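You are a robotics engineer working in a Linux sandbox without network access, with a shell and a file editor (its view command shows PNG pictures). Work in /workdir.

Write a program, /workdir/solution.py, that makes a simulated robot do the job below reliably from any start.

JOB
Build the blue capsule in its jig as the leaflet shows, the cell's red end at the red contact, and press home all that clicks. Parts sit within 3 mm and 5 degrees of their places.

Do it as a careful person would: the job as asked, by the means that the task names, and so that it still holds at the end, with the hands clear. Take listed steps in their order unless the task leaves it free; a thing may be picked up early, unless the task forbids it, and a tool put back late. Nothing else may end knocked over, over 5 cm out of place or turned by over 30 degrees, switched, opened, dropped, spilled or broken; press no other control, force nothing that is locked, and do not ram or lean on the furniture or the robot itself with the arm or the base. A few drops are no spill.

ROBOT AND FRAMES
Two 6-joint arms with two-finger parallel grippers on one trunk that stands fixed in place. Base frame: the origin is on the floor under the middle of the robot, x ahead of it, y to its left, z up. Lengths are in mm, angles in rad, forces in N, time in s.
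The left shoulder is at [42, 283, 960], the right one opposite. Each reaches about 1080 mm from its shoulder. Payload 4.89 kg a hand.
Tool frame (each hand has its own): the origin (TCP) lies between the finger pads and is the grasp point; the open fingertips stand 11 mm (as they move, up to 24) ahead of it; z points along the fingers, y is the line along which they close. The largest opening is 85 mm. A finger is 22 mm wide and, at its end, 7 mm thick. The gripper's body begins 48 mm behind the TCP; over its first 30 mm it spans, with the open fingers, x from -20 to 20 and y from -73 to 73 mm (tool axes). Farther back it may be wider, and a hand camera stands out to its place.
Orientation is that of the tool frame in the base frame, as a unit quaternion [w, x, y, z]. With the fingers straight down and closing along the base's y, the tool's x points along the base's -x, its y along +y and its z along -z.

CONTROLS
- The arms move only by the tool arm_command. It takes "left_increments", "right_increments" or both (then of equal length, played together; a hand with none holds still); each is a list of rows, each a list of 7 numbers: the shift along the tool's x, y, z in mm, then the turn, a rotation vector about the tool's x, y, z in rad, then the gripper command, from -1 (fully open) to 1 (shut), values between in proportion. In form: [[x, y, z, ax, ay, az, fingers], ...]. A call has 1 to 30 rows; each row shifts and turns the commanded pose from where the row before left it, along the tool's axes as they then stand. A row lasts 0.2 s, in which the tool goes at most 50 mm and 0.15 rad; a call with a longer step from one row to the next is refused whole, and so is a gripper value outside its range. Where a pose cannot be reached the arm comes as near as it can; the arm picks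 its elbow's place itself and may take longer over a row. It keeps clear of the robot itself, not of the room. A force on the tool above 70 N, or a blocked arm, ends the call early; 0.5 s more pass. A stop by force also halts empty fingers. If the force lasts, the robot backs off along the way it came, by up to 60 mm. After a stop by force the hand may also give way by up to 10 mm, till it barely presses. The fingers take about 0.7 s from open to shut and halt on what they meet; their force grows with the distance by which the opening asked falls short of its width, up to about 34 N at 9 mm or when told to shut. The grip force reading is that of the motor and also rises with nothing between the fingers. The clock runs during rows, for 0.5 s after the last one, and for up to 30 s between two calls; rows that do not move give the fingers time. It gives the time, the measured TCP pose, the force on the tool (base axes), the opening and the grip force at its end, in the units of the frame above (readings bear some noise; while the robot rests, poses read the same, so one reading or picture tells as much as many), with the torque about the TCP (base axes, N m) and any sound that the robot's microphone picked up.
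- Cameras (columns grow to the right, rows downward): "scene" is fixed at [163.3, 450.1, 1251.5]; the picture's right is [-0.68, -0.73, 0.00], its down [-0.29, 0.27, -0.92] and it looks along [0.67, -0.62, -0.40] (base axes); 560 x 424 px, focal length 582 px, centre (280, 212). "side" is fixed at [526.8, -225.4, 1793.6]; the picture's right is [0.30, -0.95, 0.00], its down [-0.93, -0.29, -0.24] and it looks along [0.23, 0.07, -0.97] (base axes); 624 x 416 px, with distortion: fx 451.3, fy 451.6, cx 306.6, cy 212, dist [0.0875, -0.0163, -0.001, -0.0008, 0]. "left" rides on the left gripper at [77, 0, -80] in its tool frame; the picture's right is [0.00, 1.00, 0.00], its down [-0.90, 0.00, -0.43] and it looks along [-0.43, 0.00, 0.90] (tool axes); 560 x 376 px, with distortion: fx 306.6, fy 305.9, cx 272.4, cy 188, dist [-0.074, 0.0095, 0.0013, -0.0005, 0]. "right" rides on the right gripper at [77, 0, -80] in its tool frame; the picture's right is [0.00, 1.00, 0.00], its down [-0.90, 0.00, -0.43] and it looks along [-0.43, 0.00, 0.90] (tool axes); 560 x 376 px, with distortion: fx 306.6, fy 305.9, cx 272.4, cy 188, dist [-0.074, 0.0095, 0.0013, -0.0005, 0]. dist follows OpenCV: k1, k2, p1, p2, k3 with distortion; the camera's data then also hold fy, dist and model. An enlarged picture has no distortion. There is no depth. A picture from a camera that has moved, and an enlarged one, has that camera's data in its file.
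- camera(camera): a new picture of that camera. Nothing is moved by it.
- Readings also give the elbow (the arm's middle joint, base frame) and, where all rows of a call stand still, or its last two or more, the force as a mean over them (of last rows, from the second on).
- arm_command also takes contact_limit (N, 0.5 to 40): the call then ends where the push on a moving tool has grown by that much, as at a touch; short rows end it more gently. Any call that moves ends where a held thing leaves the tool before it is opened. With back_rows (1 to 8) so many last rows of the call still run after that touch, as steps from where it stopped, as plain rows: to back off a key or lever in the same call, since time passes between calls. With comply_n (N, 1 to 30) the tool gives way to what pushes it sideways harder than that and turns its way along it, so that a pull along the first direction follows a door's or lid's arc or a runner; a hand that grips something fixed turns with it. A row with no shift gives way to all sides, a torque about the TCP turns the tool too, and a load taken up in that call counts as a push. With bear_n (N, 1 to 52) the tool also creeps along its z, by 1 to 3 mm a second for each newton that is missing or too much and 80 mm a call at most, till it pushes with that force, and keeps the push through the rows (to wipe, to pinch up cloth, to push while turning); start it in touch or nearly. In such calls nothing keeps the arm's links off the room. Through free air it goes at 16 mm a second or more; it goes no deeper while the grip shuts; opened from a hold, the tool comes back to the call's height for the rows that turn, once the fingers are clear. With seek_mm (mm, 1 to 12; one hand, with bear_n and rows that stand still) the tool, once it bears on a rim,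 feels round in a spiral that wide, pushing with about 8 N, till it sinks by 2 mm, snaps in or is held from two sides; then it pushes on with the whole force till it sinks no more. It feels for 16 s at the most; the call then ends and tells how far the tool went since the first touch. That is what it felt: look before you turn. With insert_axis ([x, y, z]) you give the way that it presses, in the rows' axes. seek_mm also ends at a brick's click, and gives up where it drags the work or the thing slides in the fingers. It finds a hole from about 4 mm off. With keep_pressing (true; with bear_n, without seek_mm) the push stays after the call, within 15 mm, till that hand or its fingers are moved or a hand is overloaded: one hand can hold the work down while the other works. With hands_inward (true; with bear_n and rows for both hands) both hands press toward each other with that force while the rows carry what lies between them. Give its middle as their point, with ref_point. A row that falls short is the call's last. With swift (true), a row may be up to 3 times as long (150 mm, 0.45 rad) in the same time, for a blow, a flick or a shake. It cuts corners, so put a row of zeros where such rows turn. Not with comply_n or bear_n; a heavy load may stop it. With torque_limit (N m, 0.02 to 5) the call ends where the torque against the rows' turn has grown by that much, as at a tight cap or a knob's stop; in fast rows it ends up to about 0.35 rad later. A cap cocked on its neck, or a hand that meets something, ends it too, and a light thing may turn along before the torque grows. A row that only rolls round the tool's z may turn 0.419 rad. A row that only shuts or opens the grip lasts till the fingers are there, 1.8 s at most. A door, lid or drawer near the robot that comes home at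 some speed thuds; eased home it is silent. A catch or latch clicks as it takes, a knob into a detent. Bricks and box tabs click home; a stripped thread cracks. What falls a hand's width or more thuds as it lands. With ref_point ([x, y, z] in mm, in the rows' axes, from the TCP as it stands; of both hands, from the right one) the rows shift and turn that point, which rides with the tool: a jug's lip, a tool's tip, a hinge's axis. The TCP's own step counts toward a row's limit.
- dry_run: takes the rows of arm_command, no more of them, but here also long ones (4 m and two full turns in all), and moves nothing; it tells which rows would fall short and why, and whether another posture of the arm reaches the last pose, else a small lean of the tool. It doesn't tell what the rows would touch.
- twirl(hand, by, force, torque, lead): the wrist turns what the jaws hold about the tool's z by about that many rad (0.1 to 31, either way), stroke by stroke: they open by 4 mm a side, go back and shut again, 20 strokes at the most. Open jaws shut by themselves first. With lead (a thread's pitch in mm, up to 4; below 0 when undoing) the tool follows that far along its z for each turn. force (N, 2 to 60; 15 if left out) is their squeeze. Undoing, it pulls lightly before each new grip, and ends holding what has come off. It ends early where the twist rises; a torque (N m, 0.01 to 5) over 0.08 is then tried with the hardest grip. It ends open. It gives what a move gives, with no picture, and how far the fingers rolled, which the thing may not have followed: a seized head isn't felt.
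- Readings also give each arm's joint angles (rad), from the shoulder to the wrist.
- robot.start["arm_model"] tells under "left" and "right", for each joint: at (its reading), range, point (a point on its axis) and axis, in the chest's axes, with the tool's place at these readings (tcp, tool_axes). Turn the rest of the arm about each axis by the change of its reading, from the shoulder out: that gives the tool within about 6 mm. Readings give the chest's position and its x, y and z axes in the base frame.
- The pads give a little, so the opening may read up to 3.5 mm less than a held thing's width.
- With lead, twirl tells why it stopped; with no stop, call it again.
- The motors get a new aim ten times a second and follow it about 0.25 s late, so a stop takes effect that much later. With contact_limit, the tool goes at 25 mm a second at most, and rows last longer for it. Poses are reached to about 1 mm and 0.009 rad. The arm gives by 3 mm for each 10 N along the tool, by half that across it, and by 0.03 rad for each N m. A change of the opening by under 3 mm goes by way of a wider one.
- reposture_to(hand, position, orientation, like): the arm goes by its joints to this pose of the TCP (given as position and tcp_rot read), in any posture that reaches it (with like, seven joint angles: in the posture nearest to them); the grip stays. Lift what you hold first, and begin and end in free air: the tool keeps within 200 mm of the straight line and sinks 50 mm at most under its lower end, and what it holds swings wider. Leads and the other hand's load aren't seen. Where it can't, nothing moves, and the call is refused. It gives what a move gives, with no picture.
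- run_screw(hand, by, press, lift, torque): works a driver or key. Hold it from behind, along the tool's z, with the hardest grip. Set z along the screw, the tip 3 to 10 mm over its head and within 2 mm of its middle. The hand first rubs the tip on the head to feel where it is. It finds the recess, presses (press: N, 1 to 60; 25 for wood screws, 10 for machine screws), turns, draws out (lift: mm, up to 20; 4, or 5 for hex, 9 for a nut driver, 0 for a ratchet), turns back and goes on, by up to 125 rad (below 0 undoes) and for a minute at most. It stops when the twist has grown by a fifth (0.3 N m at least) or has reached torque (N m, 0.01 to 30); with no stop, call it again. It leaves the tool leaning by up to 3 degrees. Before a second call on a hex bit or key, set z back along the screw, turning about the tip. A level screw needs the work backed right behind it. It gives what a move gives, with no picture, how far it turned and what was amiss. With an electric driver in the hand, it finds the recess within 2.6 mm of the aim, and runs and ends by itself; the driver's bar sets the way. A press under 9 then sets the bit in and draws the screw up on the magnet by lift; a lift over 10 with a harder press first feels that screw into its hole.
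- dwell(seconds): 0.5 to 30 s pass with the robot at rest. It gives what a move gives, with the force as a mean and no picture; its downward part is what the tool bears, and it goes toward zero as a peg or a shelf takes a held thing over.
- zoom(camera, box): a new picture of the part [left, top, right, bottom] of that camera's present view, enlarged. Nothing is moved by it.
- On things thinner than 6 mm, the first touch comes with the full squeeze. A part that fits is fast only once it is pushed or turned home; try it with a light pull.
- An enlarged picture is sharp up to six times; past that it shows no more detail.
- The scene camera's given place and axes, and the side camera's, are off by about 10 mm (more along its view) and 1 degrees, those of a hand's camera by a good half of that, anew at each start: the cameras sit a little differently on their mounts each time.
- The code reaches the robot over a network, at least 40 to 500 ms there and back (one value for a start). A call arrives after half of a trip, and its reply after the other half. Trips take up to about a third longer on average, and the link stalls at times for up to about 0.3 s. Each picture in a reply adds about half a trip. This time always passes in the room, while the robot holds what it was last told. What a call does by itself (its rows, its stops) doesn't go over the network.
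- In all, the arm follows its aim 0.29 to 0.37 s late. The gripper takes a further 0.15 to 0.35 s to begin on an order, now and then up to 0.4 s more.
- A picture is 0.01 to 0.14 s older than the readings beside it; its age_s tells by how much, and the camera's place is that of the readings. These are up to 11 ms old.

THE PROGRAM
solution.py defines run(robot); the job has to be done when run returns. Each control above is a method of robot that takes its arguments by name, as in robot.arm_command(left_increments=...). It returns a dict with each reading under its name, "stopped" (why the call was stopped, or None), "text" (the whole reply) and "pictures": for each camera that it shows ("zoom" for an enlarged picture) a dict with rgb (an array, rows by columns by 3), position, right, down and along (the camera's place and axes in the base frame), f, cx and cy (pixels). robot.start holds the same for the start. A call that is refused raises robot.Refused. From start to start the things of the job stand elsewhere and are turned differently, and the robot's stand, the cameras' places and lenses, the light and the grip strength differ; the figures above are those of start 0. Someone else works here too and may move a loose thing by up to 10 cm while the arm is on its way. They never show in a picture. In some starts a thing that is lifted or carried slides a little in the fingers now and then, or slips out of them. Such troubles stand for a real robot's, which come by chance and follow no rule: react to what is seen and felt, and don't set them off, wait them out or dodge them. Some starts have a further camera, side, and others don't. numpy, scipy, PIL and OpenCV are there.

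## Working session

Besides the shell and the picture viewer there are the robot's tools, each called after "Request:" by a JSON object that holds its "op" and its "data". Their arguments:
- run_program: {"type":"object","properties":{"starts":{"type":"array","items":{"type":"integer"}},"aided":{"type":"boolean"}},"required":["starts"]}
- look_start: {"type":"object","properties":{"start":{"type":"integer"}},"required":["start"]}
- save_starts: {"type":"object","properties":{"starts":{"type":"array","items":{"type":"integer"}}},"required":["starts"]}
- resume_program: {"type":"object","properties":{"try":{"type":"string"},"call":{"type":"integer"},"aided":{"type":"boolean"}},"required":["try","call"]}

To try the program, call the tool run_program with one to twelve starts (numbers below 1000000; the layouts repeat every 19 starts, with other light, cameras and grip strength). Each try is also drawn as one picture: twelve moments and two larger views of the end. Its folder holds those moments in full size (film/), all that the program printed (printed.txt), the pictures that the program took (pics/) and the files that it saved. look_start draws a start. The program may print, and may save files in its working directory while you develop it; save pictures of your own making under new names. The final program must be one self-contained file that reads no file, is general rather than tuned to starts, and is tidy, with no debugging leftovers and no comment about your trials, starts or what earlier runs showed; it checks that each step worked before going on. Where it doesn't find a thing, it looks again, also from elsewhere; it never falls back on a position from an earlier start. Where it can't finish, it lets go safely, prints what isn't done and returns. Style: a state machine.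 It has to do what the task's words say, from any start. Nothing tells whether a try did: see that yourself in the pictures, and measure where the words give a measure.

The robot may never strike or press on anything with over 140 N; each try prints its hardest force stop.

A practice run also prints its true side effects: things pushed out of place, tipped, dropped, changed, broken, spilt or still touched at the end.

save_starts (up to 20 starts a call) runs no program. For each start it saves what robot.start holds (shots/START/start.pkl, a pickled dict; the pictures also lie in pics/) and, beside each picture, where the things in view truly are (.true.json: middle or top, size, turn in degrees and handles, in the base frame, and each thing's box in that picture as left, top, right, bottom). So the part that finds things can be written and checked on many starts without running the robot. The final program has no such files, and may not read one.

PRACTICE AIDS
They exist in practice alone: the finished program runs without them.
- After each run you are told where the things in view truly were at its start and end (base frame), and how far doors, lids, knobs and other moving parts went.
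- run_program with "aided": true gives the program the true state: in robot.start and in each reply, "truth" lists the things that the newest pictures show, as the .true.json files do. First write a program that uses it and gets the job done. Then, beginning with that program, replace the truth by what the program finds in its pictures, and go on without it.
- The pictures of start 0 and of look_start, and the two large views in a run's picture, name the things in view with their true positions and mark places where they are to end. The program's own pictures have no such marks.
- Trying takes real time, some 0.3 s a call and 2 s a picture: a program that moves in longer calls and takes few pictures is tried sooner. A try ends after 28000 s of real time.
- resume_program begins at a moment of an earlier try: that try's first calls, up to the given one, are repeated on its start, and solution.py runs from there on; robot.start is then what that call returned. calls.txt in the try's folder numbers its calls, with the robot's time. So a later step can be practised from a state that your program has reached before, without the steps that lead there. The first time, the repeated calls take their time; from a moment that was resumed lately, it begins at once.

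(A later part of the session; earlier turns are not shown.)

```bash
cd /workdir; ls runs | tail -30; cat dev/spin_guard.txt; for s in 214 216 219 220; do echo "=== $s"; grep -v '^ ' runs/037_start$s/log.txt | tail -60 | cut -c1-220; done
```

```text
035_start196
035_start197
035_start198
035_start199
035_start200
035_start201
036_start202
036_start203
036_start204
036_start205
036_start206
036_start207
036_start208
036_start209
036_start210
036_start211
036_start212
036_start213
037_start214
037_start215
037_start216
037_start217
037_start218
037_start219
037_start220
037_start221
037_start222
037_start223
037_start224
037_start225
=== 214
[152]     in hand 0.74 (([-0.33, -0.43, -0.2 ]), (0.005090267305900153))
[153] STATE insert 0 cpu 35 clock 273.70
[156]    reply {'contact_limit': 4} stopped in row 2 (right hand)
[156] TROUBLE the cell met something over its seat
[156] STATE recover 0 cpu 35 clock 278.10
[158] STATE put_aside 0 cpu 35 clock 281.60
[158] STATE set_down 0 cpu 35 clock 281.60
[161]    reply {'contact_limit': 3} stopped in row 10 (right hand)
[161]     lower 3 [0.86 0.73 0.24] F [-0.3 -0.4  0.4]
[163] STATE locate 0 cpu 35 clock 296.50
[169]   located cell [787.6   0.8 749. ] yaw 22.2 tilt 89.9 0.81 moved [-0.82  0.14 -0.26]
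[169] STATE choose_grasp 0 cpu 36 clock 305.10
[169]   plan 5.34 best 5.26 right w 17.90 tilt 2.31 tip [ 2.92 -5.05 32.4 ] 
[169] STATE pick 0 cpu 36 clock 305.10
[171]   hover support 0.92
[176]   took 18.10 17.90
[176] STATE begin_fitting 0 cpu 36 clock 317.40
[176] STATE carry 0 cpu 36 clock 317.40
[178] STATE align 0 cpu 36 clock 326.00
[180]     in hand 0.73 (([-0.38, -0.09,  0.23]), (0.004826051102289518))
[181] STATE insert 0 cpu 37 clock 328.50
[184]    reply {'contact_limit': 4} stopped in row 2 (right hand)
[184] TROUBLE the cell met something over its seat
[184] STATE recover 0 cpu 37 clock 332.90
[186] STATE begin_fitting 0 cpu 37 clock 336.50
[186] STATE carry 0 cpu 37 clock 336.50
[189] STATE align 0 cpu 37 clock 348.00
[191]     in hand 0.72 (([ 1.16, -0.36, -0.46]), (0.004358310558074338))
[192] STATE insert 0 cpu 37 clock 350.40
[195]    reply {'contact_limit': 4} stopped in row 2 (right hand)
[195] TROUBLE the cell met something over its seat
[195] STATE recover 0 cpu 37 clock 354.50
[197] STATE begin_fitting 0 cpu 37 clock 358.10
[197] STATE carry 0 cpu 37 clock 358.10
[200] STATE align 0 cpu 37 clock 369.60
[202]     in hand 0.78 (([-1.22,  0.19, -0.04]), (0.0077552467673486555))
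[203] STATE insert 0 cpu 38 clock 371.90
[206]    reply {'contact_limit': 4} stopped in row 2 (right hand)
[206] TROUBLE the cell met something over its seat
[206] STATE recover 0 cpu 38 clock 376.00
[208] STATE put_aside 0 cpu 38 clock 379.60
[208] STATE set_down 0 cpu 38 clock 379.60
[211]    reply {'contact_limit': 3} stopped in row 10 (right hand)
[211]     lower 3 [ 0.25 -1.23  0.33] F [ 0.  -0.1  0.3]
[213] STATE locate 0 cpu 38 clock 394.30
[219]   located cell [783.1  -2.8 748.6] yaw 22.3 tilt 89.9 0.79 moved [-4.81 -1.53 -0.77]
[219] STATE choose_grasp 0 cpu 38 clock 402.80
[219]   plan 5.81 best 5.26 right w 17.90 tilt 7.94 tip [ 2.   -3.46 32.4 ] 
[219] STATE pick 0 cpu 39 clock 402.80
[221]   hover support 0.71
[226]   took 17.50 17.90
[226] STATE begin_fitting 0 cpu 39 clock 414.90
[226] STATE carry 0 cpu 39 clock 414.90
[228] STATE align 0 cpu 39 clock 423.50
[230]     in hand 0.73 (([-0.19, -0.07, -0.17]), (0.001935961188882103))
[231] STATE insert 0 cpu 39 clock 425.90
[234]    reply {'contact_limit': 4} stopped in row 2 (right hand)
[234] TROUBLE the cell met something over its seat
[234] STATE recover 0 cpu 39 clock 430.40
[234] END 0
=== 216
[163]   seated? 0.55 (([-0.92,  0.1 ,  0.07]), (0.0045821290259555015)) True
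[163] STATE tick_off 1 cpu 37 clock 340.50
[163] STATE next_step 2 cpu 37 clock 340.50
[163] STATE locate 2 cpu 37 clock 340.50
[170]   located drying cartridge [889.5  62.5 776.5] yaw -33.1 tilt 179.9 0.79 moved [-0.75  0.48  1.25]
[170] STATE choose_grasp 2 cpu 37 clock 357.50
[170]   plan 4.04 best 2.62 right w 14.00 tilt 22.54 tip [ 3.3  -5.71 10.4 ] 
[170] STATE pick 2 cpu 38 clock 357.50
[173]   hover support 0.94
[178]   took 13.60 14.00
[178] STATE begin_fitting 2 cpu 38 clock 379.10
[178] STATE carry 2 cpu 38 clock 379.10
[179] DROP drying cartridge 13 19 [ -1.03 -52.04 103.91]
[180] TROUBLE test drop
[180] STATE recover 2 cpu 38 clock 385.60
[181] STATE look_again 2 cpu 38 clock 387.00
[187]   located drying cartridge [ 838.8 -145.5  787.1] yaw 65.8 tilt 144.7 0.00 moved [36.97 -7.55 12.98]
[187] STATE search 2 cpu 39 clock 397.60
[200]   stock kitting block [789. 170. 750.] 0.79; kitting block [ 727. -380.  749.] 0.73; upper shell [ 936. -441.  752.] 0.98; logger board [ 733. -321.  765.] 0.66; rubber buffer [648.  68. 758.] 0.81; rubber buffer [
[200] STATE next_step 2 cpu 45 clock 408.90
[200] STATE locate 2 cpu 45 clock 408.90
[206]   located drying cartridge [823.9 -53.6 759.7] yaw -0.1 tilt 89.9 0.64 moved [-0.73 -0.15  2.52]
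[206] STATE choose_grasp 2 cpu 45 clock 428.40
[206] STATE draw_near 2 cpu 47 clock 428.40
[206] TROUBLE there is no way to take the drying cartridge
[206] STATE recover 2 cpu 48 clock 428.40
[208] STATE next_step 2 cpu 48 clock 435.20
[208] STATE search 2 cpu 48 clock 435.20
[208] STATE survey 2 cpu 48 clock 435.20
[260]   stock kitting block [789. 170. 749.] 0.95; kitting block [ 726. -379.  749.] 0.70; upper shell [ 936. -441.  753.] 0.98; logger board [ 733. -321.  765.] 0.69; rubber buffer [626. 132. 759.] 0.85; rubber buffer [
[260] STATE next_step 2 cpu 66 clock 495.40
[260] STATE locate 2 cpu 66 clock 495.40
[266]   located drying cartridge [823.8 -53.4 759.8] yaw -0.2 tilt 90.0 0.57 moved [-0.12  0.77 -0.32]
[266] STATE choose_grasp 2 cpu 67 clock 528.30
[266] STATE draw_near 2 cpu 69 clock 528.30
[266] TROUBLE there is no way to take the drying cartridge
[266] STATE recover 2 cpu 69 clock 528.30
[268] STATE next_step 2 cpu 69 clock 534.50
[268] STATE search 2 cpu 69 clock 534.50
[268] STATE search_shell 2 cpu 69 clock 534.50
[274]   located drying cartridge [843.2 -20.  777.7] yaw -53.7 tilt 132.9 0.18 moved [40.16  2.61 -9.12]
[280]   located drying cartridge [ 857.9 -124.9  750.7] yaw 0.6 tilt 82.3 0.15 moved [ 48.47 -12.57 -21.43]
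[286]   located drying cartridge [ 862.5 -149.   740.8] yaw 19.7 tilt 20.3 0.14 moved [ 52.73  -0.67 -16.85]
[286] STATE locate 2 cpu 71 clock 566.30
[292]   located drying cartridge [851.1 -28.8 775.8] yaw -15.3 tilt 159.1 0.19 moved [ 7.82  0.08 -6.43]
[292] STATE search 2 cpu 71 clock 577.90
[292] STATE survey 2 cpu 71 clock 577.90
[345]   stock kitting block [790. 170. 749.] 0.77; kitting block [ 727. -379.  749.] 0.71; upper shell [ 936. -441.  752.] 0.98; logger board [ 733. -321.  765.] 0.65; rubber buffer [626. 132. 758.] 0.85; rubber buffer [
[345] STATE next_step 2 cpu 86 clock 635.20
[345] STATE locate 2 cpu 86 clock 635.20
[351]   located drying cartridge [823.9 -53.6 759.6] yaw -0.2 tilt 90.1 0.65 moved [-0.75  0.31 -0.38]
[351] STATE choose_grasp 2 cpu 87 clock 665.00
[351] STATE draw_near 2 cpu 88 clock 665.00
[351] TROUBLE there is no way to take the drying cartridge
[351] STATE recover 2 cpu 89 clock 665.00
[353] STATE next_step 2 cpu 89 clock 670.80
[353] STATE search 2 cpu 89 clock 670.80
[365]   stock kitting block [790. 170. 749.] 0.77; kitting block [ 727. -379.  749.] 0.71; upper shell [ 936. -441.  752.] 0.98; logger board [ 733. -321.  765.] 0.65; rubber buffer [626. 132. 758.] 0.85; rubber buffer [
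[365] STATE next_step 2 cpu 93 clock 680.00
[365] END 2
=== 219
[345] STATE check 5 cpu 53 clock 545.10
[347]   seated? 0.68 (([ 0.04,  0.08, -0.02]), (0.02126220712586522)) True
[347] STATE tick_off 5 cpu 53 clock 545.10
[347] STATE next_step 6 cpu 53 clock 545.10
[347] STATE locate 6 cpu 53 clock 545.10
[354]   located beeper module [ 616.5 -356.9  739.9] yaw 179.7 tilt 0.1 0.92 moved [-0.   -0.21 -1.01]
[354] STATE choose_grasp 6 cpu 54 clock 558.30
[354]   plan 3.83 best 3.84 right w 13.94 tilt 0.10 tip [0.  0.  8.9] 
[354] STATE pick 6 cpu 58 clock 558.30
[356]   hover support 0.94
[361]   took 13.40 13.94
[361] STATE begin_fitting 6 cpu 58 clock 574.10
[361] STATE find_legs 6 cpu 58 clock 574.10
[362] DROP beeper module 6 23 [-131.11 -114.4    39.85]
[363] TROUBLE test drop
[363] STATE recover 6 cpu 58 clock 578.20
[364] STATE look_again 6 cpu 58 clock 579.10
[370]   located beeper module [ 674.6 -191.5  755.6] yaw -65.3 tilt 179.7 0.55 moved [ -1.37 -27.86  -0.27]
[370] STATE search 6 cpu 58 clock 586.20
[382]   stock kitting block [813. 262. 749.] 0.85; kitting block [ 737. -291.  749.] 0.75; upper shell [ 931. -210.  752.] 0.98; radio module [904. -30. 749.] 0.65; push pin [ 934. -372.  753.] 0.83; push pin [644. 252. 
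[382] STATE next_step 6 cpu 62 clock 592.60
[382] STATE locate 6 cpu 62 clock 592.60
[388]   located beeper module [ 682.1 -243.5  763. ] yaw -150.8 tilt 121.9 0.00 moved [-3.14  2.23  2.93]
[388] STATE search 6 cpu 62 clock 603.50
[388] STATE survey 6 cpu 62 clock 603.50
[435]   stock kitting block [813. 262. 749.] 0.78; kitting block [ 737. -291.  749.] 0.66; upper shell [ 930. -211.  754.] 0.97; radio module [904. -30. 748.] 0.59; push pin [ 935. -370.  752.] 0.80; push pin [644. 252. 
[435] STATE next_step 6 cpu 72 clock 632.60
[435] STATE locate 6 cpu 72 clock 632.60
[442]   located beeper module [857.4 269.6 750.6] yaw 96.5 tilt 78.1 0.81 moved [ -7.79  -8.64 -16.57]
[442] STATE choose_grasp 6 cpu 72 clock 652.20
[442] STATE draw_near 6 cpu 76 clock 652.20
[442] TROUBLE there is no way to take the beeper module
[442] STATE recover 6 cpu 77 clock 652.20
[444] STATE next_step 6 cpu 77 clock 658.50
[444] STATE search 6 cpu 77 clock 658.50
[444] STATE search_shell 6 cpu 77 clock 658.50
[450]   located beeper module [854.1  10.  760.9] yaw -99.0 tilt 102.1 0.00 moved [ 39.15  -4.29 -14.85]
[457]   located beeper module [856.7 -31.8 787.5] yaw -61.0 tilt 68.6 0.00 moved [42.14 14.1  16.23]
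[463]   located beeper module [806.9 -96.3 771.7] yaw 64.1 tilt 7.6 0.00 moved [-0.44  8.63  5.32]
[463] STATE locate 6 cpu 78 clock 687.90
[470]   located beeper module [853.3  15.4 746.6] yaw 14.0 tilt 73.3 0.00 moved [ -0.64   6.18 -10.36]
[470] STATE search 6 cpu 78 clock 701.10
[470] STATE survey 6 cpu 78 clock 701.10
[517]   stock kitting block [813. 263. 749.] 0.94; kitting block [ 737. -291.  749.] 0.99; upper shell [ 931. -210.  751.] 0.97; radio module [904. -30. 748.] 0.68; push pin [644. 253. 752.] 0.84; push pin [ 934. -372.  
[517] STATE next_step 6 cpu 90 clock 727.00
[517] STATE locate 6 cpu 90 clock 727.00
[523]   located beeper module [ 674.4 -191.2  755.6] yaw 2.9 tilt 179.9 0.69 moved [ 0.06 -0.07 -1.13]
[523] STATE choose_grasp 6 cpu 90 clock 745.00
[523]   plan 6.37 best 3.84 right w 13.94 tilt 56.30 tip [0.   7.41 4.83] FERRY [692.8 117.  757.1] yaw -67.5 tilt 90.0
[523] STATE pick 6 cpu 98 clock 745.00
[525]   hover support 0.92
[530]   took 14.00 13.94
[530] STATE set_down 6 cpu 99 clock 764.10
[532]     lower 3 [ 0.16 -0.53 -2.38] F [-0.2 -0.6  0.5]
[534] STATE locate 6 cpu 99 clock 775.40
[541]   located beeper module [708.9 153.4 750.7] yaw 74.3 tilt 106.5 0.00 moved [15.48 30.65 -6.22]
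[541] STATE search 6 cpu 99 clock 788.80
[554]   stock kitting block [813. 263. 749.] 0.94; kitting block [ 737. -291.  749.] 0.99; upper shell [ 931. -210.  751.] 0.97; radio module [904. -30. 748.] 0.68; push pin [644. 253. 752.] 0.84; push pin [ 934. -372.  
[554] STATE next_step 6 cpu 100 clock 798.80
[554] END 6
=== 220
[624]   took 14.00 13.92
[624] STATE begin_fitting 9 cpu 71 clock 1318.00
[624] STATE carry 9 cpu 71 clock 1318.00
[625] DROP push pin 7 10 [ 0.41 74.18 71.53]
[626] TROUBLE test drop
[626] STATE recover 9 cpu 71 clock 1323.20
[628] STATE look_again 9 cpu 71 clock 1325.70
[634]   located push pin [815.8  64.5 785.6] yaw 7.0 tilt 75.6 -0.07 moved [  6.44  46.   -20.02]
[634] STATE search 9 cpu 72 clock 1335.60
[634] STATE survey 9 cpu 72 clock 1335.60
[680]   stock kitting block [846. 203. 749.] 0.91; kitting block [ 739. -290.  749.] 0.86; push pin [613.  -3. 752.] 0.77; push pin [ 854. -172.  747.] 0.25; rubber bung [ 942. -151.  748.] 0.82
[680] STATE next_step 9 cpu 78 clock 1382.40
[680] STATE locate 9 cpu 78 clock 1382.40
[686]   located push pin [613.2  -2.5 740.4] yaw -36.8 tilt 0.5 0.90 moved [-0.01  0.73 -0.27]
[686] STATE choose_grasp 9 cpu 78 clock 1401.50
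[686]   plan 4.33 best 4.32 left w 13.92 tilt 0.49 tip [-0.   0.  16.4] 
[686] STATE pick 9 cpu 78 clock 1401.50
[689]   hover support 0.90
[694]   took 13.80 13.92
[694] STATE begin_fitting 9 cpu 78 clock 1420.50
[694] STATE carry 9 cpu 78 clock 1420.50
[696] STATE align 9 cpu 78 clock 1429.10
[698]     in hand 0.83 (([-0.15,  0.14, -0.26]), (0.028275805200342872))
[699] STATE insert 9 cpu 79 clock 1432.00
[703]       creep [808.25  29.09   2.46] [-0.5 -0.7  0.1]
[704]       creep [808.25  29.19   0.66] [ 0.6 -1.3 -0.2]
[705]       creep [808.56  29.07  -1.04] [0.6 0.5 1.8]
[705] STATE push_home 9 cpu 79 clock 1441.50
[706]    reply {'contact_limit': 6} stopped in row 8 (left hand)
[706]     lower 6 [-0.38  0.05  4.96] F [-0.8  1.  -0.2]
[707]    reply {'contact_limit': 15.0} heard: snap
[707]     lower 15.00 [ 0.08  0.03 -0.04] F [-1.3 -1.4 13.6]
[709] STATE tick_off 9 cpu 79 clock 1451.80
[709] STATE next_step 10 cpu 79 clock 1451.80
[709] STATE locate 10 cpu 79 clock 1451.80
[717]   located push pin [ 841.3 -172.6  747.7] yaw 114.4 tilt 98.3 0.00 moved [-1.92  1.32 -0.53]
[717] STATE search 10 cpu 79 clock 1472.70
[730]   stock kitting block [846. 203. 749.] 0.91; kitting block [ 739. -290.  749.] 0.86; rubber bung [ 942. -151.  748.] 0.82; push pin [ 829. -149.  757.] 0.53
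[730] STATE next_step 10 cpu 81 clock 1483.00
[730] STATE locate 10 cpu 81 clock 1483.00
[736]   located push pin [ 806.2 -153.5  766.7] yaw -84.9 tilt 145.2 0.00 moved [-16.34  -3.4    1.01]
[736] STATE search 10 cpu 81 clock 1498.10
[736] STATE survey 10 cpu 81 clock 1498.10
[783]   stock kitting block [847. 203. 749.] 0.95; kitting block [ 739. -290.  749.] 0.97; push pin [ 737. -720.  749.] 0.55; rubber bung [ 942. -151.  748.] 0.79
[783] STATE next_step 10 cpu 87 clock 1549.30
[783] STATE locate 10 cpu 87 clock 1549.30
[789]   located push pin [ 741.6 -723.3  749.7] yaw 4.8 tilt 46.1 0.00 moved [5.19 4.73 8.03]
[789] STATE search 10 cpu 87 clock 1568.20
[801]   stock kitting block [847. 203. 749.] 0.95; kitting block [ 739. -290.  749.] 0.97; rubber bung [ 942. -151.  748.] 0.79
[801] STATE next_step 10 cpu 88 clock 1578.30
[801] STATE search 10 cpu 88 clock 1578.30
[801] STATE survey 10 cpu 88 clock 1578.30
[851]   stock kitting block [847. 203. 749.] 0.87; kitting block [ 738. -289.  749.] 0.95; push pin [799.  59. 753.] 0.32; rubber bung [ 941. -150.  749.] 0.82
[851] STATE next_step 10 cpu 94 clock 1631.90
[851] STATE locate 10 cpu 94 clock 1631.90
[858]   located push pin [803.   43.8 755.1] yaw 5.4 tilt 105.7 0.00 moved [ 4.1  -4.9  -1.11]
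[858] STATE search 10 cpu 95 clock 1654.20
[872]   stock kitting block [847. 203. 749.] 0.87; kitting block [ 738. -289.  749.] 0.95; rubber bung [ 941. -150.  749.] 0.82; push pin [801.   3. 807.] 0.38
[872] STATE next_step 10 cpu 97 clock 1664.90
[872] END 10
```

```bash
cd /workdir; wc -l src/*; cat dev/harness.py dev/drops.py
```

```text
   110 src/10_geometry.py
   166 src/20_shapes.py
   100 src/25_models.py
    64 src/27_gripper.py
   145 src/28_kinds.py
   340 src/30_vision.py
    80 src/35_recognise.py
   178 src/40_arm.py
    70 src/45_bench.py
   123 src/50_hand.py
   198 src/55_scout.py
   100 src/60_grasping.py
   172 src/65_handling.py
    18 src/68_steps.py
   539 src/70_job.py
  2403 total
# ---- dev harness
import os,pickle,time,io,sys,resource,traceback
np.set_printoptions(suppress=True,precision=2,linewidth=200)
_G=globals(); _calls=[0]; _log=None
def log(*a):
    global _log
    if _log is None: _log=open('log.txt','w')
    _log.write(f'[{_calls[0]}] '+' '.join(f'{x:.2f}' if isinstance(x,(float,np.floating)) else str(x).replace('np.float64','').replace('array','') for x in a)+'\n'); _log.flush()
def pstr(at): return f"{at[:3,3].round(1)} yaw {np.degrees(azimuth_of(at[:3,0])):.1f} tilt {np.degrees(angle_between(at[:3,2],Z)):.1f}"
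def _named():
    d={k:v for k,v in _G.items() if isinstance(v,(Kind,type)) and not k.startswith('_')}
    d.update(B0=BLOCKS[0],B1=BLOCKS[1]); return d
class _P(pickle.Pickler):
    def persistent_id(s,o):
        if isinstance(o,_Robot): return 'robot'
        if isinstance(o,type) and o.__name__=='Refused': return 'refused'
        if isinstance(o,Terrain): return 'none'
        if isinstance(o,(Kind,type)):
            for k,v in _named().items():
                if v is o: return k
def save(name,o):
    with open(name,'wb') as f: _P(f).dump(o)
def restore(name,robot=None):
    class U(pickle.Unpickler):
        def persistent_load(s,k): return robot if k=='robot' else (robot.Refused if robot else Trouble) if k=='refused' else None if k=='none' else _named()[k]
    o=U(open(name,'rb')).load(); j=o[0] if isinstance(o,tuple) else o
    if hasattr(j,'bench'): j.bench.drawn=None,None
    return o
class _Robot:
    def __init__(s,r): s.r=r; s.start=r.start; s.Refused=r.Refused
    def __getattr__(s,k):
        def f(**kw):
            _calls[0]+=1; out=getattr(s.r,k)(**kw)
            if k!='zoom':
                extra=[l for l in out['text'].split('\n') if not l.startswith(('left_','right_','clock','chest','left joints','right joints'))]
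                if out.get('stopped') or any(e.strip() for e in extra): log('   reply',{a:b for a,b in kw.items() if 'incr' not in a},' / '.join(extra).replace(': the force on the tool changed by as much as was asked; the commanded pose now lies on the row\'s line, as far along as the tool got','')[:400])
            return out if k in('zoom','camera') else dict(out,pictures={})
        return f
def draw(view,items,gamma=.7):
    im=np.ascontiguousarray(((view.picture['rgb'][...,::-1]/255.)**gamma*255).astype('uint8'))
    for shape,at in items:
        t=Trace(shape,view,at,500)
        if len(t.index)<2: continue
        t.match(at,.5)
        good=(np.abs(t.offset)<max(1.2,.35*t.per_mm))&(t.score>.1)
        for p,g in zip(view.pixels(apply(at,t.points)),good):
            cv2.circle(im,tuple((p*8).astype(int)),6,(0,255,255) if g else (255,0,255),-1,cv2.LINE_AA,3)
    return im
def shots(name,views,items):
    if not views: return
    cv2.imwrite(f'v{_calls[0]:04d}_{name}.jpg',np.hstack([cv2.resize(draw(v,items),(560,376)) for v in views]))
def keep(name,j,views):
    import copy
    vs=[copy.copy(v) for v in views]
    for v in vs: v.image=None; v.screens=None; v.hands=v.hands.astype('f4')
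    save(f'k{_calls[0]:04d}_{name}.pkl',(j,vs))
def kept(f):
    j,vs=restore(f)
    for v in vs: v.image=cv2.GaussianBlur(v.picture["rgb"].astype(np.uint16) * 256, (0, 0), 0.7); v.screens=v.hands
    return j,vs
def drive(j,state,until=None):
    import faulthandler
    wd=open('watchdog.txt','w'); t0=os.stat('watchdog.txt').st_mtime
    try:
        while state:
            log('STATE',state.__name__,len(j.built),'cpu %.0f'%time.process_time(),'clock',max(h.reply['clock'] for h in j.hands))
            if state.__name__ not in ('look_round','calibrate'): j.overviews={}
            for h in j.hands: h.reply=dict(h.reply,pictures={})
            save(f's{_calls[0]:04d}.pkl',(j,state.__name__))
            if until and until(j,state): break
            if os.stat('log.txt').st_mtime-t0>2400: print('REAL TIME UP'); break
            faulthandler.dump_traceback_later(500,exit=True,file=wd)
            state=j.advance(state)
    except Exception: log(traceback.format_exc()); print("CRASH")
    faulthandler.cancel_dump_traceback_later()
def ticket():
    import os
        try: os.mkdir(f'/workdir/dev/tickets/{n}'); return n
        except FileExistsError: pass
_restore=restore
def restore(name,robot=None):
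    o=_restore(name,robot); j=o[0] if isinstance(o,tuple) else o
    if isinstance(j,Job) and 'done' not in j.__dict__: b=j.__dict__.pop('built'); j.done=b+[None]*(12-len(b))
    return o
# practice only (aided runs): lets go of parts on purpose, or lays them on their side, to try the recovery
_plain_run=run
def run(robot):
    if 'truth' not in robot.start:
        _G['log']=_G['shots']=_G['keep']=lambda *a: None
        return _plain_run(robot)
    start=int(re.search(r'start(\d+)',os.getcwd()).group(1)); rng=np.random.default_rng(start)
    j=Job(_Robot(robot)); todo=set() if start in NO_DROPS+RIGHTING else set(np.flatnonzero(rng.random(12)<.5).tolist())
    fly=Fitter.fly
    def dropping(s,poses,opening=None):
        if s.load and len(j.built) in todo and len(poses)>5 and sys._getframe(2).f_code.co_name in('carry','find_legs'):
            todo.discard(len(j.built)); k=int(len(poses)*rng.uniform(.25,.95)); rows=[]
            for i,g in enumerate((list(poses)+[poses[-1]]*4)[:k+4]):
                st=inverse(s.aim)@g; s.aim=g
                rows.append([*map(float,st[:3,3]),*map(float,rotvec(st[:3,:3])),1 if i<k else 1-2*(s.load_width+16)/85])
            for i in range(0,len(rows),30): s.note(s.robot.arm_command(**{s.name+'_increments':rows[i:i+30]}))
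            log('DROP',s.load.kind.name,k,len(poses),s.load_at[:3,3]-j.shell.at[:3,3])
            s.set_fingers(0); raise Trouble('test drop')
        return fly(s,poses,opening)
    Fitter.fly=dropping
    carry=Job.carry; once=[1]
    def spun(s):
        if s.part.kind is BEEPER and once: once.pop(); a=rng.uniform(.2,2.9); log('SPIN',np.degrees(a)); s.hand.load.at=s.hand.load.at@spin(a*Z)
        return carry(s)
    spun.__name__='carry'
    if start%2: Job.carry=spun
    import builtins; _G['print']=lambda *a: None
    stop=lambda j,s:j.troubles>6 or j.searches>4
    if start in RIGHTING:
        drive(j,j.look_round,lambda j,s:s==j.next_step)
        for i in range(6): j.done[i]=Thing(STEPS[i].kind,j.seat)
        cg=Job.choose_grasp
        def choose_grasp(s):
            out=cg(s)
            if out==s.pick and s.plan.goal is None:
                log('RIGHTED after',s.ferries); s.begin_step(); k=s.part.kind
                for gap in (0,5,10,15):
                    s.plan=plan_carry(s.hands,s.bench.terrain(but=[s.part]),s.part.at@k.symmetries,shifted(next(s.resting_places(ON_SIDE)),gap*Z),k.grasps)
                    if s.plan.hand: break
                else: return None
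            return out
        Job.choose_grasp=choose_grasp
        drive(j,j.next_step,lambda j,s:stop(j,s) or j.right.reply['clock']>1100)
    else: drive(j,j.look_round,stop)
    log('END',len(j.built)); builtins.print('built',len(j.built))
NO_DROPS=(176,); RIGHTING=(191,192)
```

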